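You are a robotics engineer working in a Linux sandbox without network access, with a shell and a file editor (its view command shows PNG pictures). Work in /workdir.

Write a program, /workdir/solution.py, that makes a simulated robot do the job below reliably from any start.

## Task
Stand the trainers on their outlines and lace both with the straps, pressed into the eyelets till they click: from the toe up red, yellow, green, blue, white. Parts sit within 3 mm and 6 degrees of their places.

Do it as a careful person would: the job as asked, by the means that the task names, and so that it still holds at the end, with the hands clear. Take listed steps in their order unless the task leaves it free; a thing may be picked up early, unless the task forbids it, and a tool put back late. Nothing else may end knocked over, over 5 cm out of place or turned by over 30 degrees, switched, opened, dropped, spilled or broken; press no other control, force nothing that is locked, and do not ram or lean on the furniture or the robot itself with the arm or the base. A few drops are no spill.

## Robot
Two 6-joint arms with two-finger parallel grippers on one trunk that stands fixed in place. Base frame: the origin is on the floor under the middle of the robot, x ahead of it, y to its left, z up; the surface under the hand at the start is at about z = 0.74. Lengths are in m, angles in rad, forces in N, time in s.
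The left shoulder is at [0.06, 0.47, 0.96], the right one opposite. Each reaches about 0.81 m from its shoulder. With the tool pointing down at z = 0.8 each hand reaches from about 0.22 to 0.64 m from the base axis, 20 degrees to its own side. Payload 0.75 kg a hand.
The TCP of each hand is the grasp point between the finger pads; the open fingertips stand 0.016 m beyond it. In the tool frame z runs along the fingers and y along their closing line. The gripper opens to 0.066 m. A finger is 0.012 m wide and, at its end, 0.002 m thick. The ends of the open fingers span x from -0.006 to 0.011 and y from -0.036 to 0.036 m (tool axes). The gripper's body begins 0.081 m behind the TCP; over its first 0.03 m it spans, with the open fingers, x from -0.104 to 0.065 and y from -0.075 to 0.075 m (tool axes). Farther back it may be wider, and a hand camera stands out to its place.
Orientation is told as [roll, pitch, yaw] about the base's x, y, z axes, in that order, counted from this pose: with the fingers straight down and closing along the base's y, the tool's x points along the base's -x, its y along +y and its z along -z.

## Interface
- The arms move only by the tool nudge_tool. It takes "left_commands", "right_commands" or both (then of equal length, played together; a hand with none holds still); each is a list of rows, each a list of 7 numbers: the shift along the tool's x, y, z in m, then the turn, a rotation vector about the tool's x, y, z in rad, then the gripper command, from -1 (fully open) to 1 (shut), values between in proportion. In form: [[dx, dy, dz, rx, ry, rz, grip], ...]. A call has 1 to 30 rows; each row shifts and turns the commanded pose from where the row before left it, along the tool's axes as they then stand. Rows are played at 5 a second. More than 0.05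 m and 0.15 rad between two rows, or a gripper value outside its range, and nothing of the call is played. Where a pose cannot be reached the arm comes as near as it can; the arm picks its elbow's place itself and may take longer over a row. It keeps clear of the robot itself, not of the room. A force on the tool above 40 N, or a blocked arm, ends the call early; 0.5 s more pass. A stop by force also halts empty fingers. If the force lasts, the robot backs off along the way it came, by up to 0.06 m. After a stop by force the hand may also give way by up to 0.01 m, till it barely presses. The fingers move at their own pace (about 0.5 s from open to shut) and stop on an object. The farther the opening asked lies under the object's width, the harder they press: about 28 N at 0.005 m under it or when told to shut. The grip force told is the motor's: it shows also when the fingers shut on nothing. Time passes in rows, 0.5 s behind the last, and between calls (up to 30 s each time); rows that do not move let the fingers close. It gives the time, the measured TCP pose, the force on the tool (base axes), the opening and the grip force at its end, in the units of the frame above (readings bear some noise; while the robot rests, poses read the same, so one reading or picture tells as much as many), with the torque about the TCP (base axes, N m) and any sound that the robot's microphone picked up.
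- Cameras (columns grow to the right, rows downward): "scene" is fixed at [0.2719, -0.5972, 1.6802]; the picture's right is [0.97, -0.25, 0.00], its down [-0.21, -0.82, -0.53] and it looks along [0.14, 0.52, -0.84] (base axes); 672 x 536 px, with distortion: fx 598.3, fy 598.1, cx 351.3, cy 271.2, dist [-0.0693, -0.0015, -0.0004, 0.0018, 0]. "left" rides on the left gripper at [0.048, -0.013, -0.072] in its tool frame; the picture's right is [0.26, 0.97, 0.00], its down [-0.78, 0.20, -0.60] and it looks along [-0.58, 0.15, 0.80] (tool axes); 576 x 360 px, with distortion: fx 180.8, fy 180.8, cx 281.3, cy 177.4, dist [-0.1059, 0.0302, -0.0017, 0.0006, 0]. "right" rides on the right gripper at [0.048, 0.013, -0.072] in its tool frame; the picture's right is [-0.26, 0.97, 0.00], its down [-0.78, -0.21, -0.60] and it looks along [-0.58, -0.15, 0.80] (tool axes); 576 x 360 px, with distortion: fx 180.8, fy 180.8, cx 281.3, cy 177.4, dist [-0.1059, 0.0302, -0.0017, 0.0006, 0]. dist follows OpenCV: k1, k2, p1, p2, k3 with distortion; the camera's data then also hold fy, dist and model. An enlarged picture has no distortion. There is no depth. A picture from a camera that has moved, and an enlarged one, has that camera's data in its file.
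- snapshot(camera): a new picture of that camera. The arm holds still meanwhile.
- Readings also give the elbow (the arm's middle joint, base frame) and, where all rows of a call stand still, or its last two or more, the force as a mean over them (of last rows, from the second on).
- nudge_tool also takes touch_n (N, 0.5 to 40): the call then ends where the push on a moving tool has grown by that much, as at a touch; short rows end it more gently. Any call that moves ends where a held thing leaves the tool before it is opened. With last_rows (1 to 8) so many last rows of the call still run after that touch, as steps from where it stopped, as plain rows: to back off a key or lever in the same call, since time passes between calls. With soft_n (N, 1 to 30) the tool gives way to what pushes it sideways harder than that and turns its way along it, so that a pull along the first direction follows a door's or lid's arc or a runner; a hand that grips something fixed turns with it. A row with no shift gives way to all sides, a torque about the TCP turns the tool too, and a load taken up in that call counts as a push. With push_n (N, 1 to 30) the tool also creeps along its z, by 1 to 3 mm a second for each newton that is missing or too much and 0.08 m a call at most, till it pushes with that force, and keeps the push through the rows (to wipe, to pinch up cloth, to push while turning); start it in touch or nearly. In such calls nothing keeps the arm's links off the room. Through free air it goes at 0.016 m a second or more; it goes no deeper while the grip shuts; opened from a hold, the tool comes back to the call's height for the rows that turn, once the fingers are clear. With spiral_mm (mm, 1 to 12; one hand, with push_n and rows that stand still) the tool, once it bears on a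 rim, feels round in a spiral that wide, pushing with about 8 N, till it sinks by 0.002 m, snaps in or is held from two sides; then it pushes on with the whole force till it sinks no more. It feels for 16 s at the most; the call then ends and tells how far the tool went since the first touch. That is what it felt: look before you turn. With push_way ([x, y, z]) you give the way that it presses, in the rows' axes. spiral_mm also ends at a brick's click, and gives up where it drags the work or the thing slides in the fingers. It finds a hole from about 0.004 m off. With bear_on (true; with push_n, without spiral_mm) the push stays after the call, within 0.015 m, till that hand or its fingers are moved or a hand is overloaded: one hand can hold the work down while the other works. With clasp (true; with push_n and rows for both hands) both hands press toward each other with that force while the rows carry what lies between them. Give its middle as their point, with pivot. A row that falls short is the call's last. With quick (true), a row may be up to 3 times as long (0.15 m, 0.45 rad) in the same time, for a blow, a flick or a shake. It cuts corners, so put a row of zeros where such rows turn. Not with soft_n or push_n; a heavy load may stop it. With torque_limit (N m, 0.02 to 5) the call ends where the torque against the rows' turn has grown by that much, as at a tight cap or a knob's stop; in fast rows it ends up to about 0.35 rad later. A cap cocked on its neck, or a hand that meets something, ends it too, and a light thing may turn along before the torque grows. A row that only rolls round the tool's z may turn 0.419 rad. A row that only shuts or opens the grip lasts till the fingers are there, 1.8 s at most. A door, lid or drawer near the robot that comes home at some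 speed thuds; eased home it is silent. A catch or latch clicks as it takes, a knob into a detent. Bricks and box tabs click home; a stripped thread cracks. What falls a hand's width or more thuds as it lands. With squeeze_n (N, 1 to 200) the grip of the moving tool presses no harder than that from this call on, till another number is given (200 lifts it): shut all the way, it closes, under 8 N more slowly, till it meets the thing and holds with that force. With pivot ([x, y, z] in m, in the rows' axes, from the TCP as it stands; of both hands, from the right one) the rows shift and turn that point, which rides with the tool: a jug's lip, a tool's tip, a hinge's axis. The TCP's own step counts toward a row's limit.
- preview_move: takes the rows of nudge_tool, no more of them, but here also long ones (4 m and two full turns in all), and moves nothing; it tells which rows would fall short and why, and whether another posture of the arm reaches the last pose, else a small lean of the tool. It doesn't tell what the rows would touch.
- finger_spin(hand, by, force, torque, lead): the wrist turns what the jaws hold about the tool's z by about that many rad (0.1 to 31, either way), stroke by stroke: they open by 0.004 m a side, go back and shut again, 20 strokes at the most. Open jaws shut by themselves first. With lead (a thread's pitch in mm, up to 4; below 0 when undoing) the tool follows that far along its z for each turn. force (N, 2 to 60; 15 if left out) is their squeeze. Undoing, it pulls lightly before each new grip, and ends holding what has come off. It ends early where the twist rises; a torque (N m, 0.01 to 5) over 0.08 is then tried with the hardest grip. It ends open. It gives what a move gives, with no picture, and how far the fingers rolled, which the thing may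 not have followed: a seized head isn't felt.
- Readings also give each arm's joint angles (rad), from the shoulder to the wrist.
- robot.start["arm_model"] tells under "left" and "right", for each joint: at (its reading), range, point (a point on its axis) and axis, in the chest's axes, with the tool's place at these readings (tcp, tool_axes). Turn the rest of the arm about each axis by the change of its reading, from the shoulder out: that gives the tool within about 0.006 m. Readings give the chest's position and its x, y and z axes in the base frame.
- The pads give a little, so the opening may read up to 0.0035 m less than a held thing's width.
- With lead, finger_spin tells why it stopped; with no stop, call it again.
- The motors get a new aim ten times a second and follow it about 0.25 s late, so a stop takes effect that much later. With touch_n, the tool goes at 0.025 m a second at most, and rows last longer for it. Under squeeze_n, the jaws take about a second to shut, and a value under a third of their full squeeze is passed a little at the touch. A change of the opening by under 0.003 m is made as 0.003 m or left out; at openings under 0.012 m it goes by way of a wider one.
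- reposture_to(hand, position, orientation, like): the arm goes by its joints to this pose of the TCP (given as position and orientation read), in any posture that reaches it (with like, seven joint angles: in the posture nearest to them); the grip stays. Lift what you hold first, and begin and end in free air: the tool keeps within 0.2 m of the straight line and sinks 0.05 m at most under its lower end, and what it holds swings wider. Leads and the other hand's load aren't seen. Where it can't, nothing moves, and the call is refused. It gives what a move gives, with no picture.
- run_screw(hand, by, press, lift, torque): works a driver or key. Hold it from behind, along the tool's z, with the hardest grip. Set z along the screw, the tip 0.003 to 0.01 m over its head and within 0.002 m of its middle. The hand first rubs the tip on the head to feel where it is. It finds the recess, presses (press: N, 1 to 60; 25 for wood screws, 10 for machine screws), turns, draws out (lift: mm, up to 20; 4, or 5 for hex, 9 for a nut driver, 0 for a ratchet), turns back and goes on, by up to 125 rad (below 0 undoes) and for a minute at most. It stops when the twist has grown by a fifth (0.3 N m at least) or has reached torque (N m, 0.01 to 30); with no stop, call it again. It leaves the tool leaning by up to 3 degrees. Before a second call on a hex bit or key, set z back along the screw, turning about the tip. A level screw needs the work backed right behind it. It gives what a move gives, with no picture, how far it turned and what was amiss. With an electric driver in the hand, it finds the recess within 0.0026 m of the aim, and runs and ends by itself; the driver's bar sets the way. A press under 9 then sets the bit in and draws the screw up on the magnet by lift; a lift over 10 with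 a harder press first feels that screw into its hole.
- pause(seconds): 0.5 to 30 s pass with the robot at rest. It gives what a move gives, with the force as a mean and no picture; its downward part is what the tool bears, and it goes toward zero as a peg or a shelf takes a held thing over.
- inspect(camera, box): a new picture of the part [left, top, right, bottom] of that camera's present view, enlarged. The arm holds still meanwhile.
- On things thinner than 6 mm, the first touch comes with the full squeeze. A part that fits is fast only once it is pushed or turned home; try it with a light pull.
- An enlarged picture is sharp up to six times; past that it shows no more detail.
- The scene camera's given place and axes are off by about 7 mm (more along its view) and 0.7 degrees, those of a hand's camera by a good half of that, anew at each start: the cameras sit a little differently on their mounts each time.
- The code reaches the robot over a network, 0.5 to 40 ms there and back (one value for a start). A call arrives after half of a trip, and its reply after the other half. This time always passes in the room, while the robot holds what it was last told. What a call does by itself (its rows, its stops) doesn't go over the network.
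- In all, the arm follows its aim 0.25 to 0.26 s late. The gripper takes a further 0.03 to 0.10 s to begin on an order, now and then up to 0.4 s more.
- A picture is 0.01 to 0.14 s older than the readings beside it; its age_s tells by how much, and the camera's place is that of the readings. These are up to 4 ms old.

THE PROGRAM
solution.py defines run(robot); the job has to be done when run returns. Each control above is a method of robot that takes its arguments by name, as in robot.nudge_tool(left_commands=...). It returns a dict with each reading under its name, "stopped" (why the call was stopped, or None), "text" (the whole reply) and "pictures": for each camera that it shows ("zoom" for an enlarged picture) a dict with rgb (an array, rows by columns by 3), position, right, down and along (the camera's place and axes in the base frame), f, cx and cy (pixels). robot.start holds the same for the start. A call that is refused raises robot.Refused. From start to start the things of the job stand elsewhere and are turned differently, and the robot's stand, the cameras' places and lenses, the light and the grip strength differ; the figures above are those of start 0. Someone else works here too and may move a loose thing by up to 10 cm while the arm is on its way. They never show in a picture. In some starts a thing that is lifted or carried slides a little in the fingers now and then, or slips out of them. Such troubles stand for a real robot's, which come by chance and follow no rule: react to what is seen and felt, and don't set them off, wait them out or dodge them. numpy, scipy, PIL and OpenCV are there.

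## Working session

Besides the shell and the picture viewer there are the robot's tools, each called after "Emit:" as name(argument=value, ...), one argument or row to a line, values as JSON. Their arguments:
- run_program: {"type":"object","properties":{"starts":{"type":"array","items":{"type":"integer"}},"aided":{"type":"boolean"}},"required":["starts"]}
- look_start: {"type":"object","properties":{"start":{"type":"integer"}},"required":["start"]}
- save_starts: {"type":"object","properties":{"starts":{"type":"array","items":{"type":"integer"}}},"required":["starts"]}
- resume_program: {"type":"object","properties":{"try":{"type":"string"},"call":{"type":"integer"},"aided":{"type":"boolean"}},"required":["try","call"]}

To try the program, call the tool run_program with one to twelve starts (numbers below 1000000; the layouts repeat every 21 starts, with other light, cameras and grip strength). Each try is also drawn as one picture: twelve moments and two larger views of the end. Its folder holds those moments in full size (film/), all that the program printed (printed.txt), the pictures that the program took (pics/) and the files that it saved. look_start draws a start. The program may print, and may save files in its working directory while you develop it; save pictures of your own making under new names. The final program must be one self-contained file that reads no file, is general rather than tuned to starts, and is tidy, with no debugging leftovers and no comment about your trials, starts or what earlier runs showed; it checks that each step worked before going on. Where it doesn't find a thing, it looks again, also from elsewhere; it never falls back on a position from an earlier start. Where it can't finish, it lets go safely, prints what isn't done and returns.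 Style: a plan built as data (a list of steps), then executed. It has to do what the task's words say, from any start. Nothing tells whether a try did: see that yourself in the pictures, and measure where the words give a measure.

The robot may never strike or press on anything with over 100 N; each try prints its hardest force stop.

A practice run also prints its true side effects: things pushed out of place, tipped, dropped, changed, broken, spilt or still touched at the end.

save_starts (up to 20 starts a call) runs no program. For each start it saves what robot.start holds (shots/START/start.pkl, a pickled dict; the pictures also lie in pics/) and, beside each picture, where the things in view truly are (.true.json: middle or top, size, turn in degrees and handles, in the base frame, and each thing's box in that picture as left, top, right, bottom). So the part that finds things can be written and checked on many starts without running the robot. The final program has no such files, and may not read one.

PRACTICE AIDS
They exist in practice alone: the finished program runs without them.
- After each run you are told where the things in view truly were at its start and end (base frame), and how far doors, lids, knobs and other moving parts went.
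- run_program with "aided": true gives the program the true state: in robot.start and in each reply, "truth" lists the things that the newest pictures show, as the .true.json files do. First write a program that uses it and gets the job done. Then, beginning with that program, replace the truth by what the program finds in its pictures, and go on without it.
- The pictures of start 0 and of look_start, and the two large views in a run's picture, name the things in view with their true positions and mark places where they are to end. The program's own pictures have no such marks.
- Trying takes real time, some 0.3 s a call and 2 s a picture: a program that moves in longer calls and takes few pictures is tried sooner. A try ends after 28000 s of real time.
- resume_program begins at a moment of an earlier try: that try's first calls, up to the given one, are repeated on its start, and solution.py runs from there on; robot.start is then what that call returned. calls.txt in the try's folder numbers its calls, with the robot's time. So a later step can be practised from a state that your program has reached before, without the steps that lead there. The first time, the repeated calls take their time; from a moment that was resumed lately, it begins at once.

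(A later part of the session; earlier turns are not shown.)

```bash
cd /workdir; cat src/10_geometry.py; cat src/40_arm.py
```

```text
"""Stand two trainers on their outlines and lace them with press-in straps.

Every part is found by fitting its outline to enlarged pictures, so that it is
known relative to the fingers that are about to touch it.  Lengths are in
metres unless a name or a factor MM says otherwise.
"""
import re

import cv2
import numpy as np
from scipy.interpolate import CubicSpline
from scipy.optimize import least_squares
from scipy.spatial.transform import Rotation

MM = 0.001
DEG = np.pi / 180
X, Y, Z = np.eye(3)
TABLE = 0.74
WORKSPACE = np.array([[0.18, -0.5, TABLE], [0.82, 0.58, TABLE + 0.03]])
CLEAR = TABLE + 0.175


class Failed(Exception):
    """A step did not work."""


# ---------------------------------------------------------------- geometry

def unit(v):
    v = np.asarray(v, float)
    return v / np.linalg.norm(v, axis=-1, keepdims=True)


def rot(vector):
    return cv2.Rodrigues(np.asarray(vector, float))[0]


def rotvec(matrix):
    return Rotation.from_matrix(matrix[:3, :3]).as_rotvec()


def pose(rotation=None, place=None):
    out = np.eye(4)
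    if rotation is not None:
        out[:3, :3] = rotation
    if place is not None:
        out[:3, 3] = place
    return out


def shift(vector):
    return pose(None, vector)


def step(six):
    """The pose for a shift and a rotation vector."""
    return pose(rot(six[3:]), six[:3])


def between(a, b):
    """Shift and rotation vector that lead from pose a to pose b, in a's axes."""
    d = inverse(a) @ b
    return np.r_[d[:3, 3], rotvec(d)]


def inverse(m):
    return pose(m[:3, :3].T, -m[:3, :3].T @ m[:3, 3])


def carry(m, points):
    return np.asarray(points) @ m[:3, :3].T + m[:3, 3]


def frame(z, y, place):
    """The pose with this z axis whose y axis is as near to y as it can be."""
    z = unit(z)
    y = unit(y - z * np.dot(y, z))
    return pose(np.c_[np.cross(y, z), y, z], place)


def flat(x, y, z, yaw):
    return pose(rot(Z * yaw), [x, y, z])


def yaw_of(m):
    return np.arctan2(m[1, 0], m[0, 0])


def heading(azimuth):
    return np.array([np.cos(azimuth), np.sin(azimuth), 0.0])


def downward(tilt, azimuth):
    """The direction that points down and leans by tilt toward azimuth."""
    return np.sin(tilt) * heading(azimuth) - np.cos(tilt) * Z


def gap(a, b):
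    return np.linalg.norm(a[:3, 3] - b[:3, 3])


def angle(a, b):
    return np.linalg.norm(rotvec(a[:3, :3].T @ b[:3, :3]))


# -------------------------------------------------------------------- arms

MOVING_JOINTS = [0, 1, 3, 4, 5, 6]
AT_REST = np.diag([-1.0, 1, -1])
SCATTER = np.array([1.0, 1.8, 3.0, 3.5, 3.0, 3.5]) * 1e-3
STIFFNESS = np.array([150.0, 205, 205, 45, 50, 10])
ROOM = np.array([0.2, 0.1, 0.55, 0.3, 0.25, 0.25])
ROW_SHIFT, ROW_TURN, MOST_ROWS = 0.048, 0.145, 30


class Arm:
    """One arm: its kinematics, its calibration and what it was last told.

    Poses are true poses of the tip.  The joints' readings are off by constant
    angles, which are learned from pictures; they also trail their aim by a
    sag plus friction, which is learned from every free move.
    """

    def __init__(self, robot, name):
        self.robot, self.name = robot, name
        self.side = 1 if name == "left" else -1
        start = robot.start
        model = start["arm_model"][name]
        points = np.array(model["point"]) + start["chest position"]
        self.shoulder = points[1]
        ends = [points[1], points[3], points[5], np.add(model["tcp"], start["chest position"])]
        self.links = np.linalg.norm(np.diff(ends, axis=0), axis=1)
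        upper = points[3] - points[1]
        self.crank = np.arctan2(np.hypot(*upper[:2]), upper[2]) - model["at"][1]
        self.limits = np.array(model["range"])[MOVING_JOINTS].T + [[0.004], [-0.004]]
        self.limits[0, 2] = self.crank + 0.1
        self.limits[0, 4] = 0.1
        self.offsets, self.calibrated, self.sounds = np.zeros(6), False, []
        self.parked = self.tip_at(np.array([-1.85 * self.side, -0.6, 2.35, 0, 0.95, 0]))
        self.note(start)
        self.aim = self.joints.copy()
        self.grip = -1.0
        self.lens = start["pictures"][name]
        self.mount = inverse(self.tip) @ camera_pose(self.lens)
        self.lag = np.array([[0, -8, 0, 0, 0, 0], [3, 17, 9, 6, 5, 5]]).T * 1e-3
        self.lag_doubt = np.array([np.diag([s, s / 2]) ** 2 for s in self.lag[:, 1]])

    def tool(self, q):
        turn = rot(Z * q[0])
        forearm = turn @ rot(Y * (q[1] + q[2]))
        hand = forearm @ rot(Z * q[3]) @ rot(Y * q[4]) @ rot(Z * q[5])
        ways = np.c_[turn @ rot(Y * (q[1] + self.crank))[:, 2], forearm[:, 2], hand[:, 2]]
        return pose(hand, self.shoulder + ways @ self.links)

    def solve(self, tool):
        """Joint angles for a pose of the tool; the arm stretches toward what is too far."""
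        upper, fore, hand = self.links
        wrist = tool[:3, 3] - hand * tool[:3, 2] - self.shoulder
        bend = np.arccos(np.clip((wrist @ wrist - upper ** 2 - fore ** 2) / (2 * upper * fore), -1, 1))
        lean = (np.arctan2(np.hypot(*wrist[:2]), wrist[2])
                - np.arctan2(fore * np.sin(bend), upper + fore * np.cos(bend)))
        waist = np.arctan2(wrist[1], wrist[0])
        r = (rot(Z * waist) @ rot(Y * (lean + bend))).T @ tool[:3, :3]
        return np.array([waist, lean - self.crank, bend + self.crank, np.arctan2(r[1, 2], r[0, 2]),
                         np.arccos(np.clip(r[2, 2], -1, 1)), np.arctan2(r[2, 1], -r[2, 0])])

    def tip_at(self, joints):
        return self.tool(joints + self.offsets) @ TIP

    @property
    def tip(self):
        return self.tip_at(self.joints)

    def joints_for(self, tip):
        return self.solve(tip @ inverse(TIP)) - self.offsets

    def strain(self, tip):
        """How near a pose brings the joints to the ends of their ranges; infinite if beyond."""
        q = self.joints_for(tip)
        room = np.minimum(q - self.limits[0], self.limits[1] - q) / ROOM
        return (np.maximum(1 - room, 0) ** 2).sum() if room.min() > 0 else np.inf

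    def reaches(self, tip):
        return self.strain(tip) < np.inf

    def note(self, reply):
        turn = Rotation.from_euler("xyz", reply[self.name + "_orientation"]).as_matrix()
        self.joints = self.solve(pose(turn @ AT_REST, reply[self.name + "_position"]))
        self.opening = reply[self.name + "_gripper_width"]
        self.force = np.array(reply[self.name + "_contact_force"])
        self.sounds += re.findall("snap|pop", str(reply.get("heard")))
        self.reply = reply

    def set_opening(self, opening):
        """Choose the opening that the next rows ask for."""
        self.grip = float(np.clip(1 - 2 * opening / FULL_OPENING, -1, 1))

    def rows_to(self, aims):
        """Rows that lead the commanded pose through these joint angles."""
        rows, last = [], self.aim
        for aim in aims:
            six = between(self.tool(last), self.tool(aim))
            parts = max(np.linalg.norm(six[:3]) / ROW_SHIFT, np.linalg.norm(six[3:]) / ROW_TURN)
            if parts > 1:
                self.aim, before = last, self.aim
                rows += self.rows_to(np.linspace(last, aim, int(parts) + 2)[1:])
                self.aim = before
            else:
                rows.append([*map(float, six), self.grip])
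            last = aim
        return rows

    def play(self, aims, **options):
        """Send the arm through these aims and return the last reply."""
        rows = self.rows_to(aims)
        for first in range(0, len(rows), MOST_ROWS):
            reply = self.robot.nudge_tool(
                **{self.name + "_commands": rows[first:first + MOST_ROWS]}, **options)
            self.note(reply)
            if "out of reach" in reply["text"]:
                self.regain_aim()
                return dict(reply, stopped="a pose was out of reach")
            if reply["stopped"]:
                self.aim = self.joints
                return reply
        self.aim = np.array(aims[-1])
        return reply

    def regain_aim(self):
        """After a row has fallen short the commanded pose is unknown; name one just above the hand."""
        self.aim = self.joints
        above = shift(Z * 0.02) @ self.tool(self.joints)
        try:
            self.note(self.robot.reposture_to(
                hand=self.name, position=above[:3, 3].tolist(), like=self.reply[self.name + "_joint angles"],
                orientation=Rotation.from_matrix(above[:3, :3] @ AT_REST).as_euler("xyz").tolist()))
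        except self.robot.Refused:
            return
        self.aim = self.solve(above)

    def follow(self, path, rest=0, learn=True, **options):
        """Move the joints along a path, leading each by as much as it trails."""
        start, last, aims = self.joints, self.joints, []
        for q in path:
            way = np.where(abs(q - last) * len(path) > [4e-4, 4e-4, 6e-4, 3e-3, 1e-3, 3e-3],
                           np.sign(q - last), 0)
            aims.append(np.clip(q + self.lag[:, 0] + way * self.lag[:, 1], *self.limits))
            pace, last = abs(q - last), q
        reply = self.play(aims + aims[-1:] * rest, **options)
        if learn and not reply["stopped"]:
            self.learn_lag(way, pace * 0.5 ** rest, self.joints - start, path[-1] - start)
        return reply

    def learn_lag(self, way, pace, moved, wanted):
        travel = np.linalg.norm(moved)
        for j in range(6):
            size = self.lag[j, 1]
            self.lag_doubt[j] += np.diag([0.12 + min(travel, 1) * 0.6, 0.06 + min(travel, 1) * 0.2]) ** 2 * size ** 2
            if way[j]:
                trail = self.aim[j] - self.joints[j]
                if abs(wanted[j]) > 1e-3 and moved[j] / wanted[j] < 0.25:
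                    trail += way[j] * 0.12 * size
                h = np.array([1, way[j]])
                gain = self.lag_doubt[j] @ h / (h @ self.lag_doubt[j] @ h + (SCATTER[j] + 0.1 * pace[j]) ** 2)
                self.lag[j] += gain * (trail - h @ self.lag[j])
                self.lag_doubt[j] -= np.outer(gain, h @ self.lag_doubt[j])
                self.lag[j, 1] = np.clip(self.lag[j, 1], 1.5e-3, 0.03)

    def line(self, target, stride=0.03, start=None):
        """Joint angles along the straight way to a pose."""
        start = self.tip if start is None else start
        six = between(start, target)
        count = int(max(np.linalg.norm(six[:3]) / stride, np.linalg.norm(six[3:]) / 0.13)) + 1
        return [self.joints_for(start @ step(six * k / count)) for k in range(1, count + 1)]

    def swing(self, target, start=None):
        """Joint angles along the way to a pose on which all joints turn evenly."""
        first = self.joints if start is None else self.joints_for(start)
        last = self.joints_for(target)
        marks = [self.tool(q) for q in np.linspace(first, last, 9)]
        count = max(max(gap(a, b) / 0.042, angle(a, b) / 0.135) for a, b in zip(marks, marks[1:]))
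        return list(np.linspace(first, last, int(8 * count) + 2)[1:])

    def move(self, *targets, stride=0.03, rest=1, **options):
        """Go straight through these poses."""
        path, start = [], self.tip
        for target in targets:
            if not self.reaches(target):
                raise Failed(f"the {self.name} arm cannot reach there")
            path += self.line(target, stride, start)
            start = target
        return self.follow(path, rest, **options)

    def raised(self, tip):
        """The pose straight above this one at which the hand clears all that stands."""
        lowest = min(carry(tip, HAND)[:, 2].min(), tip[2, 3])
        return shift(Z * max(CLEAR - lowest, 0)) @ tip

    def way_to(self, target):
        """Joint angles along the way up, across and down to a pose."""
        up, over = self.raised(self.tip), self.raised(target)
        path = self.line(up, 0.04) if gap(up, self.tip) > 0.005 else []
        path += path[-1:] + [self.joints_for(self.raised(self.tip_at(q))) for q in self.swing(over, up)]
        if gap(over, target) > 0.005:
            path += path[-1:] + self.line(target, 0.035, over)
        return path

    def is_free(self, target, *further):
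        """Whether the way to a pose, and on through further ones, keeps clear of the robot itself."""
        way = self.way_to(target)
        tools = [self.tool(q) for q in (self.aim, *way[::-max(len(way) // 8, 1)][::-1],
                                        *map(self.joints_for, further))]
        rows = [[*map(float, between(a, b)), self.grip] for a, b in zip(tools, tools[1:])]
        return "fall short" not in self.robot.preview_move(**{self.name + "_commands": rows})["text"]

    def travel(self, target):
        """Go up, across and down to a pose; near full stretch, friction alone may stop a move."""
        if not self.reaches(target):
            raise Failed(f"the {self.name} arm cannot reach there")
        for _ in range(3):
            near = gap(self.tip, target) < 0.06 and angle(self.tip, target) < 0.3
            stopped = self.follow(self.line(target) if near else self.way_to(target), rest=1)["stopped"]
            if not stopped or "force" not in stopped:
                return
        raise Failed("a move was stopped: " + stopped)

    def rest(self, pushing=0.0):
        """Stay where the hand is, pressing down with no more than this force."""
        self.play([self.joints + self.lag[:, 0] + self.leads_for(-Z * pushing, self.joints)])

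    def leads_for(self, force, joints):
        """By how much the aims must lead the joints for the tip to push with a force."""
        here = self.tip_at(joints)[:3, 3]
        levers = np.array([self.tip_at(joints + d)[:3, 3] - here for d in np.eye(6) * 1e-4]) / 1e-4
        return levers @ force / STIFFNESS

    def work_fingers(self, opening, **options):
        """Open or shut without moving."""
        self.set_opening(opening)
        return self.play([self.aim], **options)

    def view(self, point, tilt, azimuth, distance, roll=0.0, lead=17 * DEG):
        """Bring the camera to see a point along a slanted way, by lead clear of the tool's axis."""
        for more in np.arange(0, 50, 5) * DEG:
            way = downward(tilt + more, azimuth)
            turn = frame(way, heading(azimuth + 90 * DEG + roll), point)[:3, :3] @ rot(Y * lead)
            view = pose(turn, point - way * distance - turn @ self.mount[:3, 3])
            view = shift(way * gap(view, self.raised(view)) / way[2]) @ view
            if self.strain(view) < 0.3 and self.is_free(view):
                self.travel(view)
                return True
        return False

    def look(self, points, margin=0.01):
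        """An enlarged picture of these points from the hand's camera."""
        data = enlarge(self.robot, self.name, self.lens, self.tip @ self.mount, points, margin)
        picture = Picture(data, self.tip @ self.mount, self.joints)
        picture.hide(finger_solid(self.opening, 0.045), self.tip)
        return picture


def enlarge(robot, camera, lens, where, points, margin):
    """The camera's data and enlarged picture for a box round these points."""
    local = carry(inverse(where), np.reshape(points, (-1, 3)))
    local = np.vstack([local + margin * d for d in (X, -X, Y, -Y)])
    local[:, 2] = np.maximum(local[:, 2], np.linalg.norm(local[:, :2], axis=1) / 2)
    matrix = np.array([[lens["f"], 0, lens["cx"]], [0, lens.get("fy", lens["f"]), lens["cy"]], [0, 0, 1]])
    uv = cv2.projectPoints(local, np.zeros(3), np.zeros(3), matrix,
                           np.asarray(lens.get("dist", np.zeros(5)), float))[0].reshape(-1, 2)
    size = np.array(lens["rgb"].shape[1::-1])
    low, high = np.clip(uv.min(0), 0, size), np.clip(uv.max(0), 0, size)
    half = size / 2 * np.clip(((high - low) / size).max(), 1 / 6, 1)
    middle = np.clip((low + high) / 2, half, size - half)
    box = [int(round(v)) for v in (*(middle - half), *(middle + half))]
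    return robot.inspect(camera=camera, box=box)["pictures"]["zoom"]


def survey(robot):
    """The workspace as the scene camera shows it, pieced together from enlarged pictures."""
    lens = robot.start["pictures"]["scene"]
    where, tile = camera_pose(lens), np.array(lens["rgb"].shape[1::-1])
    f = np.linalg.norm(where[:3, 3] - WORKSPACE.mean(0)) / (0.7 * MM)
    local = carry(inverse(where), lattice(*WORKSPACE, 0.02))
    uv = local[:, :2] / local[:, 2:] * f
    low, size = uv.min(0), np.ptp(uv, axis=0).astype(int)
    rgb, hidden = np.zeros((*size[::-1], 3), np.uint8), np.ones(size[::-1], np.uint8)
    part = size / np.ceil(size / (0.97 * tile))
    for corner in np.unique(np.minimum((uv - low) // part, np.round(size / part) - 1), axis=0):
        edges = (low + part * (corner + lattice([-0.05] * 2, [1.05] * 2, 2))) / f
        data = enlarge(robot, "scene", lens, where, carry(where, np.c_[edges, np.ones(4)]), 0)
        zoom = f / data["f"]
        warp = np.c_[np.eye(2) * zoom, -low - zoom * np.array([data["cx"], data["cy"]])]
        covered = cv2.warpAffine(np.full(tile[::-1], 255, np.uint8), warp, size) == 255
        rgb[covered], hidden[covered] = cv2.warpAffine(data["rgb"], warp, size)[covered], 0
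    picture = Picture(dict(rgb=rgb, f=f, cx=-low[0], cy=-low[1]), where)
    picture.hidden = hidden
    return picture


def together(*moves):
    """Lead both arms through their paths at once; each move is (arm, path)."""
    plans = {arm: [q + arm.lag[:, 0] for q in path] for arm, path in moves}
    rows = {arm: arm.rows_to(aims) for arm, aims in plans.items()}
    count = max(map(len, rows.values())) + 2
    for arm in rows:
        rows[arm] += [[0.0] * 6 + [arm.grip]] * (count - len(rows[arm]))
    for first in range(0, count, MOST_ROWS):
        reply = arm.robot.nudge_tool(**{arm.name + "_commands": rows[arm][first:first + MOST_ROWS]
                                        for arm in rows})
        for arm in rows:
            arm.note(reply)
            arm.aim = arm.joints if reply["stopped"] else plans[arm][-1]
        if reply["stopped"]:
            raise Failed("a move was stopped: " + str(reply["stopped"]))
```

```bash
cd /workdir; cat src/20_shapes.py src/30_vision.py
```

```text
# ------------------------------------------------------------------ shapes
# Strap axes: x along it, z up (the pins point down), origin midway between
# the undersides of its two heads.  Trainer axes: x from toe to heel, origin
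# under its middle.  Tip axes: the tool's, origin midway between the fingertips.

COLOURS = ("red", "yellow", "green", "blue", "white")
PIN_SPAN = dict(zip(COLOURS, np.array([48.55, 53.1, 54.8, 56.5, 59.5]) * MM))
PIN_LENGTH = 8.5 * MM
BLOCK_HALF = np.array([7.94, 4.47, 5.39]) * MM
BLOCK = np.array([0, 0, 9.56]) * MM
EYELETS = np.array([
    [[-33.30, -24.46, 80.59], [-33.29, 24.09, 80.59]],
    [[-17.40, -27.20, 89.41], [-17.40, 25.91, 89.41]],
    [[-1.55, -28.22, 98.26], [-1.55, 26.57, 98.26]],
    [[14.32, -29.06, 107.10], [14.32, 27.43, 107.10]],
    [[30.38, -30.57, 114.70], [30.38, 28.95, 114.70]]]) * MM
EYELET_SLOPES = np.array([30, 30, 30, 30, 20]) * DEG
BOARD = TABLE + 0.0125
RACK = TABLE + 0.014
OUTLINES_APART = 0.136
TIP = shift([0.0025, 0, 0.016])
FULL_OPENING = 0.066


def circle(count):
    t = np.linspace(0, 2 * np.pi, count, endpoint=False)
    return np.c_[np.cos(t), np.sin(t), np.zeros(count)]


class Solid:
    """A union of convex lumps, seen by its silhouette."""

    def __init__(self, lumps, shown=None):
        self.lumps = lumps
        self.points = np.vstack(lumps)
        self.shown = shown

    def hulls(self, picture, where):
        for lump in self.lumps:
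            uv = picture.project(carry(where, lump))
            order = cv2.convexHull(uv.astype(np.float32), returnPoints=False)[:, 0]
            yield lump[order], uv[order]

    def outline(self, picture, where, spacing=4.0):
        """Points on the silhouette and its outward normals in the picture."""
        points, normals, owners, sides = [], [], [], []
        for k, (corners, uv) in enumerate(self.hulls(picture, where)):
            edge = np.roll(uv, -1, 0) - uv
            length = np.linalg.norm(edge, axis=1) + 1e-9
            out = np.c_[edge[:, 1], -edge[:, 0]] / length[:, None]
            out *= np.sign((out * (uv - uv.mean(0))).sum())
            sides.append((out, (out * uv).sum(1)))
            run = np.r_[0, np.cumsum(length)]
            at = np.arange(spacing / 2, run[-1], spacing)
            i = np.searchsorted(run, at) - 1
            part = ((at - run[i]) / length[i])[:, None]
            points.append(corners[i] * (1 - part) + np.roll(corners, -1, 0)[i] * part)
            normals.append(out[i])
            owners.append(np.full(len(i), k))
        points, normals, owners = map(np.concatenate, (points, normals, owners))
        probes = picture.project(carry(where, points)) + 1.5 * normals
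        keep = self.shown(points) if self.shown else np.ones(len(points), bool)
        for k, (out, offset) in enumerate(sides):
            keep &= (owners == k) | ((probes @ out.T - offset).max(1) > 0)
        return points[keep], normals[keep]

    def mask(self, picture, where):
        out = np.zeros(picture.rgb.shape[:2], np.uint8)
        for _, uv in self.hulls(picture, where):
            corners = np.round(np.clip(uv, -8000, 8000) * 8).astype(np.int32)
            cv2.fillConvexPoly(out, corners, 1, shift=3)
        return out


def strap_solid(colour):
    half, ring = PIN_SPAN[colour] / 2, circle(16)
    t = np.linspace(0, np.pi / 2, 4)
    ball = np.array([[np.cos(a) * np.cos(b), np.cos(a) * np.sin(b), np.sin(a)]
                     for a in t for b in t])
    corner = BLOCK_HALF + (ball - 1) * 2.4 * MM
    lumps = [BLOCK + np.vstack([corner * [i, j, k]
                                for i in (-1, 1) for j in (-1, 1) for k in (-1, 1)])]
    for end in (-1, 1):
        for profile in ([(3.9, 0), (3.9, 3.04), (3.06, 3.88)],
                        [(1.44, 0), (1.44, -6.9), (0.6, -8.5)]):
            lumps.append(np.vstack([(ring * r + Z * z) * MM + X * end * half
                                    for r, z in profile]))
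        cuts = [X * end * x + MM * (ring[:, [2, 0, 1]] * [0, 3.23, 1.7]
                                    + Z * (7.11 - 5.05 * (x / half) ** 1.94))
                for x in np.linspace(7 * MM, half - 2 * MM, 4)]
        lumps += [np.vstack(cuts[i:i + 2]) for i in range(3)]
    return Solid(lumps)


STRAPS = {colour: strap_solid(colour) for colour in COLOURS}
SEATED = {colour: Solid(solid.lumps, lambda points: points[:, 2] > -MM) for colour, solid in STRAPS.items()}


def finger_solid(opening, length=0.022):
    lumps = [np.array([[x, side * (opening / 2 + y), -back]
                       for back in (0, length)
                       for x, skew in ((4.95 * MM + 0.199 * back, 0.028),
                                       (-4.95 * MM - 0.339 * back, -0.028))
                       for y in (0.089 * back - 0.09 * MM, 1.48 * MM + (0.408 + skew) * back)])
             for side in (-1, 1)]
    return Solid(lumps, lambda points: points[:, 2] > 0.002 - length)


def lattice(low, high, spacing):
    """Points that fill a box."""
    axes = [np.linspace(a, b, int((b - a) / spacing) + 2) for a, b in zip(low, high)]
    return np.stack(np.meshgrid(*axes), -1).reshape(-1, len(axes))


HAND = MM * np.vstack([lattice(low, high, 16) for low, high in (
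    ([-22, -75, -120], [22, 75, -97]),
    ([-107, -24, -150], [-30, 24, -97]),
    ([30, -28, -110], [63, 28, -88]),
    ([-35, -40, -220], [35, 40, -120]))])


class Eyelets:
    """The metal rings of one trainer, seen by their inner and outer edges."""

    RADIUS, WIRE = 3.45 * MM, 0.7 * MM

    def __init__(self, mirrored):
        self.pairs = EYELETS * [1, -1 if mirrored else 1, 1]
        self.points = self.pairs.reshape(-1, 3)

    def rings(self):
        """For each ring: its middle, its axis and its spokes."""
        for pair, slope in zip(self.pairs, EYELET_SLOPES):
            for middle in pair:
                lean = rot(-Y * slope) @ rot(-X * np.sign(middle[1]) * 7.5 * DEG)
                yield middle, lean[:, 2], self.RADIUS * circle(14) @ lean.T

    def outline(self, picture, where):
        eye = carry(inverse(where), picture.pose[:3, 3])
        points, outward = [], []
        for middle, axis, spokes in self.rings():
            across = unit(np.cross(np.cross(axis, spokes), middle + spokes - eye))
            for sign in (1, -1):
                points.append(middle + spokes + sign * self.WIRE * across)
                outward.append(sign * across)
        points, outward = np.vstack(points), np.vstack(outward)
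        uv = picture.project(carry(where, points))
        return points, unit(picture.project(carry(where, points + outward * 1e-4)) - uv)


class Outline:
    """A sole's outline painted on the board, in the axes of the trainer that belongs there."""

    SIDES = [-1.7, 18.5, 35.8, 40.0, 38.2, 34.8, 40.2, 49.8, 52.4, 49.9, 41.5, 28.0, 10.8,
             -8.0, -26.5, -41.2, -50.3, -52.4, -47.6, -42.5, -42.9, -44.0, -39.4, -22.1, -1.7]

    def __init__(self, mirrored):
        side = CubicSpline(np.linspace(0, 2 * np.pi, len(self.SIDES)), self.SIDES, bc_type="periodic")
        t = np.linspace(0, 2 * np.pi, 160, endpoint=False)
        mirror = [1, -1 if mirrored else 1, 1]
        self.points = np.c_[148.0 * np.cos(t), side(t), 0 * t] * mirror * MM
        self.outward = unit(np.c_[side(t, 1), 148.0 * np.sin(t), 0 * t]) * mirror

    def outline(self, picture, where):
        along = np.cross(Z, self.outward)
        uv, beside, out = (picture.project(carry(where, self.points + 1e-4 * way))
                           for way in (0, along, self.outward))
        normals = unit(beside - uv)[:, ::-1] * [1, -1]
        return self.points, normals * np.sign((normals * (out - uv)).sum(1))[:, None]

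# ------------------------------------------------------------------ vision

def blur(image, sigma):
    return cv2.GaussianBlur(image, (0, 0), sigma)


def camera_pose(data):
    u, _, v = np.linalg.svd(np.c_[data["right"], data["down"], data["along"]])
    return pose(u @ v, data["position"])


class Picture:
    """An enlarged picture, which has no distortion, and where it was taken from."""

    def __init__(self, data, where, joints=None):
        self.rgb = data["rgb"]
        self.f = data["f"]
        self.centre = np.array([data["cx"], data["cy"]])
        self.size = np.array(self.rgb.shape[1::-1])
        self.pose = where
        self.joints = joints
        self.hidden = np.zeros(self.rgb.shape[:2], np.uint8)
        self.layers = {}

    def local(self, points):
        return (np.asarray(points) - self.pose[:3, 3]) @ self.pose[:3, :3]

    def project(self, points):
        p = self.local(points)
        return p[..., :2] / np.maximum(p[..., 2:], 1e-3) * self.f + self.centre

    def on_level(self, uv, height):
        """Where the rays through these pixels meet the level at this height."""
        xy = (np.asarray(uv, float) - self.centre) / self.f
        rays = np.c_[xy, np.ones(len(xy))] @ self.pose[:3, :3].T
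        return self.pose[:3, 3] + rays * ((height - self.pose[2, 3]) / rays[:, 2])[:, None]

    def pixels_per_metre(self, point):
        return self.f / self.local(point)[2]

    def shows(self, uv):
        inside = (uv > 2).all(-1) & (uv < self.size - 3).all(-1)
        i = np.clip(uv, 0, self.size - 1).astype(int)
        return inside & (self.hidden[i[..., 1], i[..., 0]] == 0)

    def hide(self, solid, where, margin=3):
        grown = cv2.dilate(solid.mask(self, where), np.ones((2 * margin + 1,) * 2, np.uint8))
        self.hidden = self.hidden | grown

    def layer(self, name):
        """A grey picture that is high where the pixels look like the named stuff."""
        if name not in self.layers:
            r, g, b = cv2.split(blur(self.rgb.astype(np.float32), 0.7))
            total = (r + g + b + 60) / 2
            self.layers[name] = {
                "red": lambda: (r - 1.5 * g + 0.5 * b) / total,
                "yellow": lambda: ((r + g) / 2 - b) / total,
                "green": lambda: (g - (r + b) / 2) / total,
                "blue": lambda: (b - r) / total,
                "white": lambda: (np.minimum(np.minimum(r, g), b) - 1.5 * np.maximum(r - b - total / 8, 0)) / 255,
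                "metal": lambda: np.minimum(np.minimum(r, g), b) / 255,
                "finger": lambda: -np.minimum(np.maximum(np.maximum(r, g), b), 130) / 255,
                "paint": lambda: (b - r) / total,
            }[name]()
        return self.layers[name]


def sample(layer, uv):
    uv = uv.astype(np.float32)
    return cv2.remap(layer, uv[..., 0], uv[..., 1], cv2.INTER_LINEAR,
                     borderMode=cv2.BORDER_REPLICATE)


def nearest_edges(layer, uv, normals, reach, shaded):
    """How far along each normal the layer falls off most steeply, and how steeply.

    A shaded thing may also be darker than what lies behind it.
    """
    s = np.arange(-np.ceil(reach) - 1, np.ceil(reach) + 2)
    values = sample(layer, uv[:, None] + s[None, :, None] * normals[:, None])
    fall, s = values[:, :-2] - values[:, 2:], s[1:-1]
    if shaded:
        fall = np.maximum(fall, -0.8 * fall)
    k = np.clip((fall * np.exp(-(s / reach) ** 2)).argmax(1), 1, len(s) - 2)
    before, peak, after = (fall[np.arange(len(k)), k + d] for d in (-1, 0, 1))
    fine = (after - before) / (2 * np.maximum(2 * peak - before - after, 1e-6))
    return s[k] + np.clip(fine, -1, 1), peak


class Fit:
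    """A shape's pose, refined from a guess by the edges in one picture.

    spread: how far the guess may be off, as shifts and turns in the shape's axes.
    reach: how far from the guess an edge is looked for at first.
    """

    def __init__(self, picture, shape, stuff, guess, spread, reach, contrast=0.02):
        self.picture, self.pose = picture, guess
        self.support, self.count, self.information = 0.0, 0, np.zeros((6, 6))
        stiffness = 1 / np.asarray(spread, float) ** 2
        layer = picture.layer(stuff)
        first = reach * picture.pixels_per_metre(carry(guess, shape.points.mean(0)))
        reaches = [r for r in first * 0.62 ** np.arange(8) if r > 3.5] + [3.5, 3, 3]
        for r in reaches:
            points, normals = shape.outline(picture, self.pose)
            uv = picture.project(carry(self.pose, points))
            seen = picture.shows(uv)
            if seen.sum() < 12:
                return
            points, normals, uv = points[seen], normals[seen], uv[seen]
            along, steep = nearest_edges(blur(layer, r / 10) if r > 8 else layer, uv, normals, r,
                                         stuff == "white")
            targets = uv + normals * along[:, None]
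            clear = np.clip(steep / max(np.percentile(steep, 60), 1e-4), 0, 1) ** 2
            scale = max(r / 4, 0.7)
            for _ in range(3):
                world = carry(self.pose, points)
                miss = ((picture.project(world) - targets) * normals).sum(1)
                p = picture.local(world)
                pull = np.c_[normals, -(normals * p[:, :2]).sum(1) / p[:, 2]] * picture.f / p[:, 2:]
                pull = pull @ picture.pose[:3, :3].T @ self.pose[:3, :3]
                slope = np.c_[pull, np.cross(points, pull)]
                weight = clear / (scale ** 2 + miss ** 2) / 4
                self.information = slope.T @ (slope * weight[:, None])
                self.pose = self.pose @ step(-np.linalg.solve(
                    self.information + np.diag(stiffness),
                    slope.T @ (weight * miss) + stiffness * between(guess, self.pose)))
        tangents = normals[:, ::-1] * [1, -1]
        askew = abs(sample(layer, (targets + tangents)[None]) - sample(layer, (targets - tangents)[None]))[0]
        agree = (abs(miss) < 1.3) & (steep > contrast) & (askew < 0.7 * steep)
        self.support, self.count = agree.mean(), int(agree.sum())


def spread(shifts, turns):
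    """Six uncertainties from millimetres and degrees, each one number or three."""
    return np.r_[np.broadcast_to(shifts, 3) * MM, np.broadcast_to(turns, 3) * DEG]


def slide(picture, solid, stuff, where, reach, part=None):
    """The shift in pixels, up to reach, that best lays a silhouette on the picture."""
    scale = picture.pixels_per_metre(carry(where, solid.points.mean(0)))
    fine, wide = max(0.4 * MM * scale, 1), 1.8 * MM * scale
    mask = solid.mask(picture, where).astype(np.float32)
    pattern = blur(mask, fine) - blur(mask, wide)
    if part is not None:
        pattern *= part
    layer = picture.layer(stuff)
    pad = int(reach * scale)
    seen = (picture.hidden == 0).astype(np.float32)
    detail = seen * (blur(layer, fine) - blur(layer * seen, wide) / (blur(seen, wide) + 1e-3))
    detail = cv2.copyMakeBorder(detail, *[pad] * 4, cv2.BORDER_CONSTANT, value=0)
    _, score, _, at = cv2.minMaxLoc(cv2.matchTemplate(detail, pattern, cv2.TM_CCORR))
    return np.array(at, float) - pad, score / max((pattern ** 2).sum(), 1e-6)


def bright_rings(picture, diameter):
    """Middles of the bright rings of about this many pixels that lie on black."""
    layer = picture.layer("metal")
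    size = int(diameter) | 1
    ridges = cv2.morphologyEx(layer, cv2.MORPH_TOPHAT, np.ones((size, size), np.uint8))
    bright = ((ridges > 0.13) & (layer - ridges < 0.27)).astype(np.uint8)
    _, labels, stats, _ = cv2.connectedComponentsWithStats(bright)
    found = []
    for x, y, w, h, _ in stats[1:]:
        if 0.55 * diameter < max(w, h) < 1.9 * diameter and min(w, h) > 0.25 * diameter:
            middle = np.array([x + (w - 1) / 2, y + (h - 1) / 2])
            if layer[int(middle[1] + 0.5), int(middle[0] + 0.5)] < 0.75 * layer[y:y + h, x:x + w].max():
                found.append(middle)
    return np.array(found).reshape(-1, 2)


def spot_eyelets(picture, eyelets, near, radius):
    """Roughly, the pose of a trainer whose eyelets lie within radius of a point."""
    model, floor = eyelets.points, near[2] - eyelets.points[:, 2].mean()
    uv = bright_rings(picture, 8.3 * MM * picture.pixels_per_metre(near))
    uv = uv[np.linalg.norm(picture.on_level(uv, near[2]) - near, axis=1) < radius]
    if len(uv) < 6:
        return None
    places = np.array([picture.on_level(uv, floor + point[2])[:, :2] for point in model])
    best, best_score = None, 5.0
    for a, b in ((0, 6), (1, 7), (2, 8), (3, 9), (0, 1), (4, 5), (8, 9)):
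        span = (model[b] - model[a])[:2]
        seen = places[b][None] - places[a][:, None]
        fitting = abs(np.linalg.norm(seen, axis=2) / np.linalg.norm(span) - 1) < 0.15
        for i, j in zip(*np.nonzero(fitting)):
            yaw = np.arctan2(*seen[i, j][::-1]) - np.arctan2(*span[::-1])
            middle = places[a, i] + places[b, j] - (rot(Z * yaw) @ (model[a] + model[b]))[:2]
            guess = flat(*middle / 2, floor, yaw)
            misses = np.linalg.norm(places - carry(guess, model)[:, None, :2], axis=2)
            score = np.exp(-(misses.min(1) / (6 * MM)) ** 2).sum()
            if score > best_score:
                best, best_score = guess, score
    return best


def fit_eyelets(picture, eyelets, guess, doubt, reach=6 * MM):
    """Fit a trainer by its rings, each sought within reach of where the guess has it."""
    layer, middles, targets = picture.layer("metal"), [], []
    for middle, _, spokes in eyelets.rings():
        scale = picture.pixels_per_metre(carry(guess, middle))
        shifts = scale * lattice([-reach] * 2, [reach] * 2, 0.4 * MM)[:, None]
        inner, wire, outer = (picture.project(carry(guess, middle + k * spokes)) + shifts
                              for k in (0.45, 1, 1.55))
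        ridge = sample(layer, wire) - np.maximum(sample(layer, inner), sample(layer, outer))
        score = (np.clip(ridge, -0.05, 0.15) * picture.shows(wire)).mean(1)
        if score.max() > 0.05:
            middles.append(middle)
            targets.append(picture.project(carry(guess, middle))
                           + shifts[score > 0.93 * score.max(), 0].mean(0))
    centre = shift(eyelets.points.mean(0))

    def residuals(six):
        seen = picture.project(carry(guess @ centre @ step(six) @ inverse(centre), middles))
        return np.r_[(seen - targets).ravel() / (0.3 * MM * scale), six / doubt]

    if middles:
        six = least_squares(residuals, np.zeros(6), x_scale=0.01, loss="soft_l1").x
        six = least_squares(residuals, six, x_scale=0.01, loss="cauchy").x
        guess = guess @ centre @ step(six) @ inverse(centre)
    return Fit(picture, eyelets, "metal", guess, doubt, 0.8 * MM)


def find_eyelets(picture, eyelets, near, radius):
    """The pose of a trainer near a point; the rows look alike, so their neighbours are tried too."""
    guess = spot_eyelets(picture, eyelets, near, radius)
    if guess is None:
        return None
    row = (eyelets.pairs[2] - eyelets.pairs[1]).mean(0)
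    fits = [fit_eyelets(picture, eyelets, guess @ shift(k * row), spread(15, 8), 8 * MM)
            for k in (0, -1, 1)]
    return max(fits, key=lambda fit: fit.count).pose


class Map:
    """A level of the room seen from above, redrawn from a picture."""

    def __init__(self, picture, low, high, height, spacing):
        self.picture, self.low, self.spacing = picture, np.array(low[:2]), spacing
        x, y = np.meshgrid(*(np.arange(a, b, spacing) for a, b in zip(low[:2], high[:2])))
        self.points = np.stack([x, y, np.full_like(x, height)], -1)
        self.uv = picture.project(self.points)

    def layer(self, name):
        fine = self.spacing * self.picture.pixels_per_metre(self.points.mean((0, 1)))
        return sample(blur(self.picture.layer(name), 0.3 * fine), self.uv)


def spot_board(picture):
    """Roughly, the pose of the point midway between the two outlines."""
    seen = Map(picture, *WORKSPACE, BOARD, 3 * MM)
    paint, best = np.clip(seen.layer("paint"), -0.35, 0), (0.4, None)
    for yaw in np.arange(-20, 21, 2.5) * DEG:
        pattern = np.zeros((89, 109), np.uint8)
        for side in (-1, 1):
            points = (Outline(side > 0).points + Y * side * OUTLINES_APART / 2) @ rot(Z * yaw).T
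            cv2.fillPoly(pattern, [np.round(points[:, :2] / seen.spacing + [54, 44]).astype(int)], 1)
        match = cv2.matchTemplate(paint, pattern.astype(np.float32), cv2.TM_CCOEFF_NORMED)
        _, score, _, (column, row) = cv2.minMaxLoc(match)
        if score > best[0]:
            best = score, flat(*seen.points[row + 44, column + 54], yaw)
    return best[1]
```

```bash
cd /workdir; cat src/50_calibration.py src/60_spotting.py src/70_trainer.py
```

```text
# ------------------------------------------------------------- calibration

def find_fingers(arm):
    """Learn where the camera sits by the fingertips in its picture; False if unclear."""
    fingers = finger_solid(arm.opening)
    ends = np.array([lump[:4].mean(0) for lump in fingers.lumps])
    picture = arm.look(carry(arm.tip, ends), 0.016)
    picture.hidden[:] = 0
    rows, columns = np.mgrid[:picture.size[1], :picture.size[0]]
    seen = []
    for lump, uv in zip(fingers.lumps, picture.project(carry(arm.tip, ends))):
        near = np.hypot(columns - uv[0], rows - uv[1]) < 0.1 * picture.f
        seen.append(uv + slide(picture, Solid([lump]), "finger", arm.tip, 0.012, near)[0])
    off = least_squares(lambda d: (picture.project(carry(arm.tip, ends + d)) - seen).ravel(),
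                        np.zeros(3), x_scale=MM).x
    fit = Fit(picture, fingers, "finger", arm.tip @ shift(off), spread(10, 0.4), 2 * MM)
    if fit.support < 0.6 or gap(fit.pose, arm.tip) > 0.015:
        return False
    arm.mount = inverse(fit.pose) @ picture.pose
    return True


def learn_offsets(arm, outlines, trainers):
    """Learn the joints' offsets from views of an outline and of a standing trainer.

    Returns the pose of the outline.
    """
    def seen(fit, x):
        camera = arm.tool(fit.picture.joints + x[:6]) @ TIP @ arm.mount @ step(x[10:])
        return camera @ inverse(fit.picture.pose) @ fit.pose

    def residuals(x):
        misses = [between(flat(*x[6:10]), seen(fit, x)) / spread(0.6, 0.3) for fit in outlines]
        for fit in trainers:
            stands = seen(fit, x)
            misses.append([(stands[2, 3] - TABLE) / MM, *stands[:2, 2] / (0.4 * DEG)])
        return np.concatenate([*misses, x[:6] / (1.7 * DEG), [(x[8] - BOARD) / MM],
                               x[10:] / spread(0.5, 0.25)])

    first = outlines[0].pose
    x = np.r_[arm.offsets, first[:2, 3], BOARD, yaw_of(first), np.zeros(6)]
    x = least_squares(residuals, x, x_scale=0.01, loss="soft_l1").x
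    arm.offsets = x[:6]
    return flat(*x[6:10])


# --------------------------------------------------------- the table's top

RESTS = np.array([flat(0, 0, TABLE + BLOCK_HALF[1], yaw) @ pose(rot(X * 90 * DEG))
                  for yaw in np.arange(0, 360, 8) * DEG]
                 + [flat(0, 0, RACK, yaw) for yaw in np.arange(0, 180, 7.5) * DEG])


def square(size):
    return np.ones((int(size) | 1,) * 2, np.uint8)


def is_lying(strap):
    return abs(strap[..., 2, 1]) > 0.7


def colour_at(picture, uv):
    levels = {colour: sample(picture.layer(colour), uv[None])[0, 0] for colour in COLOURS}
    levels["white"] = 0.2
    return max(levels, key=levels.get)


def spot_straps(picture, colour, near, radius):
    """For each thin thing of this colour near a point: a score and the likeliest poses at rest."""
    scale = picture.pixels_per_metre(near)
    ridges = cv2.morphologyEx(picture.layer(colour), cv2.MORPH_TOPHAT, square(0.022 * scale))
    ridges *= picture.hidden == 0
    faint = 0.07 if colour == "white" else 0.2
    heat = blur(cv2.morphologyEx(np.minimum(ridges / faint, 2), cv2.MORPH_OPEN, square(3.5 * MM * scale)),
                3 * MM * scale)
    peaks = np.argwhere((heat == cv2.dilate(heat, square(0.014 * scale))) & (heat > 0.5))[:, ::-1]
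    peaks = peaks[np.linalg.norm((picture.on_level(peaks, TABLE) - near)[:, :2], axis=1) < radius]
    ridges = blur(ridges, 0.4 * MM * scale)
    middles = np.array([lump.mean(0) for lump in STRAPS[colour].lumps])
    middles = np.array([carry(rest, middles) for rest in RESTS]) + Z * (colour == "white") * 2 * MM
    blocks = middles[:, 0]
    nudges = lattice([-4 * MM] * 2, [4 * MM] * 2, 1.2 * MM) * scale
    weights = np.ones(middles.shape[:2])
    weights[np.ix_(~is_lying(RESTS), [2, 7])] = 0
    found = []
    for peak in peaks:
        if colour_at(picture, peak) != colour:
            continue
        places = picture.on_level(np.tile(peak, (len(RESTS), 1)), blocks[:, 2])
        inside = picture.project(middles + (places - blocks)[:, None])
        along = unit(inside[:, [1]] - inside[:, [6]]) * 8 * MM * scale
        across = along[..., ::-1] * [1, -1]
        band = inside[:, [4, 9]]
        beside = np.hstack([band + across, band - across, inside[:, [1]] + along, inside[:, [6]] - along])
        on, off = (sample(ridges, uv.reshape(1, -1, 2) + nudges[:, None]).reshape(len(nudges), *uv.shape[:2])
                   for uv in (inside, beside))
        full = 0.55 * ridges[peak[1], peak[0]] + 0.1 * faint
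        on, off = np.minimum(on / full, 1), np.minimum(off / full, 1)
        scores = (on * weights).sum(2) / weights.sum(1) - 0.7 * off.mean(2) - 0.3 * off.max(2)
        best = np.argsort(-scores.max(0))[:4]
        places = picture.on_level(peak + nudges[scores.argmax(0)[best]], blocks[best, 2])
        found.append((scores.max(), [shift(p - blocks[k]) @ RESTS[k] for p, k in zip(places, best)]))
    found.sort(key=lambda entry: -entry[0])
    return [(score, poses) for k, (score, poses) in enumerate(found)
            if score > 0.3 and all(gap(poses[0], other[0]) > 0.03 for _, other in found[:k])]


def fit_resting(picture, colour, guess, reach=2.5 * MM):
    doubt = spread([5, 6, 5], [1.5, 8, 1.5]) if is_lying(guess) else spread([5, 5, 6], [2, 4, 8])
    return Fit(picture, STRAPS[colour], colour, guess, doubt, reach)


class Ground:
    """How high things may stand, judged by where the scene camera sees bare table or wood."""

    LOW, HIGH, SPACING = np.array([0.0, -0.7]), np.array([1.0, 0.8]), 5 * MM

    def __init__(self, picture, board):
        self.picture = picture
        r, g, b = cv2.split(np.log(blur(picture.rgb.astype(np.float32), 2) + 10))
        tones = np.dstack([g, r - b, g - (r + b) / 2])
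        smooth = picture.hidden == 0
        for layer in (r, g, b):
            smooth &= np.hypot(*np.gradient(layer)) < 0.009
        count, patch = cv2.connectedComponents(
            cv2.morphologyEx(smooth.astype(np.uint8), cv2.MORPH_OPEN, square(5)), connectivity=4)
        area = np.bincount(patch.ravel())
        tone = np.array([np.bincount(patch.ravel(), layer.ravel()) / area for layer in cv2.split(tones)]).T
        uv = picture.project(carry(board, lattice([-0.3, -0.2, -0.012], [-0.2, 0.2, -0.012], 0.01)))
        column, row = uv[picture.shows(uv)].astype(int).T
        table = tone[1 + np.bincount(patch[row, column], minlength=count)[1:].argmax()]
        alike = (area > 1500) & (abs(tone - table - [-0.3, 0, 0]) < [0.42, 0.04, 0.02]).all(1)
        alike[0] = False
        wood = cv2.inRange(tones, table + [-0.7, 0.22, 0.005], table + [0.5, 0.82, 0.115]) // 255
        wood = cv2.morphologyEx(wood, cv2.MORPH_OPEN, square(9))
        self.table = cv2.dilate(alike[patch].astype(np.uint8), square(7))
        self.bare = cv2.morphologyEx(self.table | wood, cv2.MORPH_CLOSE, square(31))
        x, y = np.meshgrid(*(np.arange(a, b, self.SPACING) for a, b in zip(self.LOW, self.HIGH)))
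        cells = np.dstack([x, y, np.full_like(x, TABLE)])
        heights = np.full(x.shape, 0.15, np.float32)
        for height in np.arange(0.142, 0.01, -0.01):
            heights[self.sees(self.bare, cells + Z * height)] = height
        heights = cv2.morphologyEx(heights, cv2.MORPH_OPEN, square(3))
        heights[self.sees(wood, cells + Z * (RACK - TABLE))] = RACK - TABLE + 0.016
        heights[self.sees(self.table, cells)] = 0
        self.heights = blur(cv2.dilate(heights, square(3)), 0.8)

    def height(self, points):
        return sample(self.heights, ((points[:, :2] - self.LOW) / self.SPACING)[None])[0]

    def sees(self, mask, points):
        uv = self.picture.project(points).astype(np.float32)
        return cv2.remap(mask, uv[..., 0], uv[..., 1], cv2.INTER_NEAREST) > 0

    def surrounds(self, point):
        """The share of bare ground in a ring round a point."""
        return self.sees(self.bare, (point + np.vstack([circle(24) * 0.025, circle(24) * 0.045]))[None]).mean()
# ---------------------------------------------------------------- trainers

class Trainer:
    """One trainer, its outline, and the arm on its side, in whose eyes both are known."""

    def __init__(self, cell, arm):
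        self.cell, self.arm = cell, arm
        self.name = "right trainer" if arm.side > 0 else "left trainer"
        self.eyelets, self.outline = Eyelets(arm.side > 0), Outline(arm.side > 0)
        self.middle = self.eyelets.points.mean(0)
        self.pose = self.place = self.place_in_scene = self.outline_fits = None
        self.grasp = frame(downward(30 * DEG, 0), Y, [0.014, arm.side * 0.0297, 0.096])

    def find_outline(self):
        """Measure the outline from several sides, which also calibrates the arm."""
        guess, fits = self.cell.board @ shift(Y * self.arm.side * OUTLINES_APART / 2), []
        in_scene, inward = guess, -self.arm.side * DEG
        for reach in (0.012, 0.004):
            in_scene = Fit(self.cell.scene, self.outline, "paint", in_scene,
                           spread([8, 8, 0.1], [0.1, 0.1, 3]), reach, 0.05).pose
        for tilt, azimuth, distance, roll in ((25, 40, 0.25, 70), (35, 35, 0.27, 0), (30, 10, 0.33, -40),
                                              (45, 0, 0.3, 0), (40, 20, 0.33, 30), (50, 10, 0.27, -20)):
            if not self.arm.view(guess[:3, 3], tilt * DEG, azimuth * inward, distance, roll * inward, 24 * DEG):
                continue
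            picture = self.arm.look(carry(guess, self.outline.points), 0.025)
            fit = Fit(picture, self.outline, "paint", guess, spread(20, 4), 0.03, 0.05)
            fit = Fit(picture, self.outline, "paint", fit.pose, spread(20, 4), 0.008, 0.05)
            if fit.support > 0.75 and fit.count > 80:
                fits.append(fit)
                guess = learn_offsets(self.arm, fits, [])
            if len(fits) == 4:
                break
        if len(fits) < 2:
            raise Failed(f"the outline of the {self.name} was not seen")
        self.place, self.place_in_scene, self.outline_fits = guess, in_scene, fits

    def track(self, guess, doubt=spread(5, 3)):
        """The trainer's pose by its eyelets, if it is still about where it was."""
        picture = self.arm.look(carry(guess, self.eyelets.points), 0.016)
        fit = fit_eyelets(picture, self.eyelets, guess, doubt)
        return fit if fit.support > 0.7 and fit.count > 100 else None

    def find(self):
        """Find the trainer afresh: where it last was, else by the scene camera, else by looking round."""
        def beside(x, y):
            return shift(Z * (TABLE - BOARD)) @ self.place @ shift([x, self.arm.side * y, 0])

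        def hints():
            yield self.pose
            for afresh in (False, True):
                yield spot_eyelets(self.cell.survey(afresh), self.eyelets,
                                   carry(beside(0, 0.14), self.middle), 0.19)
            for x, y in ((0, 0.14), (-0.12, 0.14), (0, 0), (0, 0.26), (-0.12, 0.26)):
                yield beside(x, y)

        for hint in hints():
            if hint is None:
                continue
            near = carry(hint, self.middle)
            if not self.arm.view(near, 35 * DEG, np.clip(yaw_of(hint), -40 * DEG, 40 * DEG), 0.19):
                continue
            for radius in (0.075, 0.15):
                guess = find_eyelets(self.arm.look(near, radius), self.eyelets, near, radius + 0.04)
                if guess is None or self.arm.side * between(self.place, guess)[1] < -0.06:
                    continue
                fit = self.track(guess, spread(10, 8))
                if fit:
                    self.pose = fit.pose
                    return fit
        raise Failed(f"the {self.name} was not found")

    @property
    def to_scene(self):
        """What turns a pose as this arm knows it into one as the scene camera sees it."""
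        return self.place_in_scene @ inverse(self.place)

    def is_home(self):
        """Whether it stands flat between its pegs, which leave it under 2 mm of play."""
        off = between(self.place, self.pose)
        return (np.hypot(*off[:2]) < 8 * MM and abs(off[2]) < 4 * MM
                and np.hypot(*off[3:5]) < 1.7 * DEG and abs(off[5]) < 3 * DEG)

    def take(self):
        """Pinch the nearer eyelet flap over the trainer's middle; False if it had moved."""
        arm = self.arm
        arm.set_opening(0.027)
        for back, go in ((0.04, arm.travel), (0.026, arm.move), (0.016, arm.move)):
            go(self.pose @ self.grasp @ shift(-Z * back))
            fit = self.track(self.pose)
            if not fit:
                return False
            self.pose = fit.pose
            if back < 0.03 and np.hypot(*between(self.pose @ self.grasp, arm.tip)[:2]) < 2 * MM:
                break
        arm.move(self.pose @ self.grasp @ shift(Z * MM), stride=0.004, learn=False)
        arm.work_fingers(0)
        fit = self.track(self.pose)
        if not fit or not 0.0145 < arm.opening < 0.024:
            return False
        self.pose = fit.pose
        off = between(self.pose @ self.grasp, arm.tip)
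        return abs(off[0]) < 6 * MM and off[2] > -4 * MM

    def carry_to(self, where, stride=0.012, **options):
        """Move the held trainer to a pose and see how it sits then; False if it has slipped."""
        arm = self.arm
        held = inverse(arm.tip) @ self.pose
        arm.move(where @ inverse(held), stride=stride, **options)
        fit = self.track(arm.tip @ held, spread(5, 5)) if arm.opening > 0.012 else None
        if fit:
            self.pose = arm.tip @ inverse(fit.picture.tip) @ fit.pose
        return fit is not None

    def set_down(self):
        """Lift the held trainer over the pegs and lower it between them; False if it slipped."""
        over = 0.052
        level = flat(*self.pose[:2, 3], BOARD + over, yaw_of(self.pose))
        if not (self.carry_to(shift(Z * 0.02) @ self.pose, 0.006) and self.carry_to(level)
                and self.carry_to(shift(Z * over) @ self.place, 0.02)):
            return False
        for x, y in ((-0.5, 0), (-0.5, 3), (-0.5, -3), (-3.5, 0), (2.5, 0)):
            aim = self.place @ shift([x * MM, y * MM, 0])
            for height in (0.044, 0.038, 0.033, 0.028):
                if not self.carry_to(shift(Z * height) @ aim, 0.004):
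                    return False
                off = between(aim, self.pose)
                if np.hypot(*off[:2]) < 1.3 * MM and abs(off[5]) < 0.4 * DEG:
                    break
            if not self.carry_to(shift(-Z * 0.006) @ aim, 0.005, learn=False):
                return False
            if between(self.place, self.pose)[2] < 6 * MM:
                return True
            if not self.carry_to(shift(Z * over) @ self.place, 0.008):
                return False
        return False

    def let_go(self):
        arm = self.arm
        arm.relax()
        arm.work_fingers(0.027)
        arm.move(arm.tip @ shift(-Z * 0.035), stride=0.012, learn=False)

    def stand(self):
        """Stand the trainer on its outline."""
        self.find_outline()
        fit = self.find()
        self.place = learn_offsets(self.arm, self.outline_fits, [fit])
        self.pose = self.arm.tip_at(fit.picture.joints) @ inverse(fit.picture.tip) @ fit.pose
        for _ in range(6):
            if self.is_home():
                return
            lag = self.arm.lag.copy()
            if self.take():
                self.set_down()
            self.arm.lag = lag
            self.let_go()
            self.arm.set_opening(FULL_OPENING)
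            self.find()
        raise Failed(f"the {self.name} is not on its outline")
```

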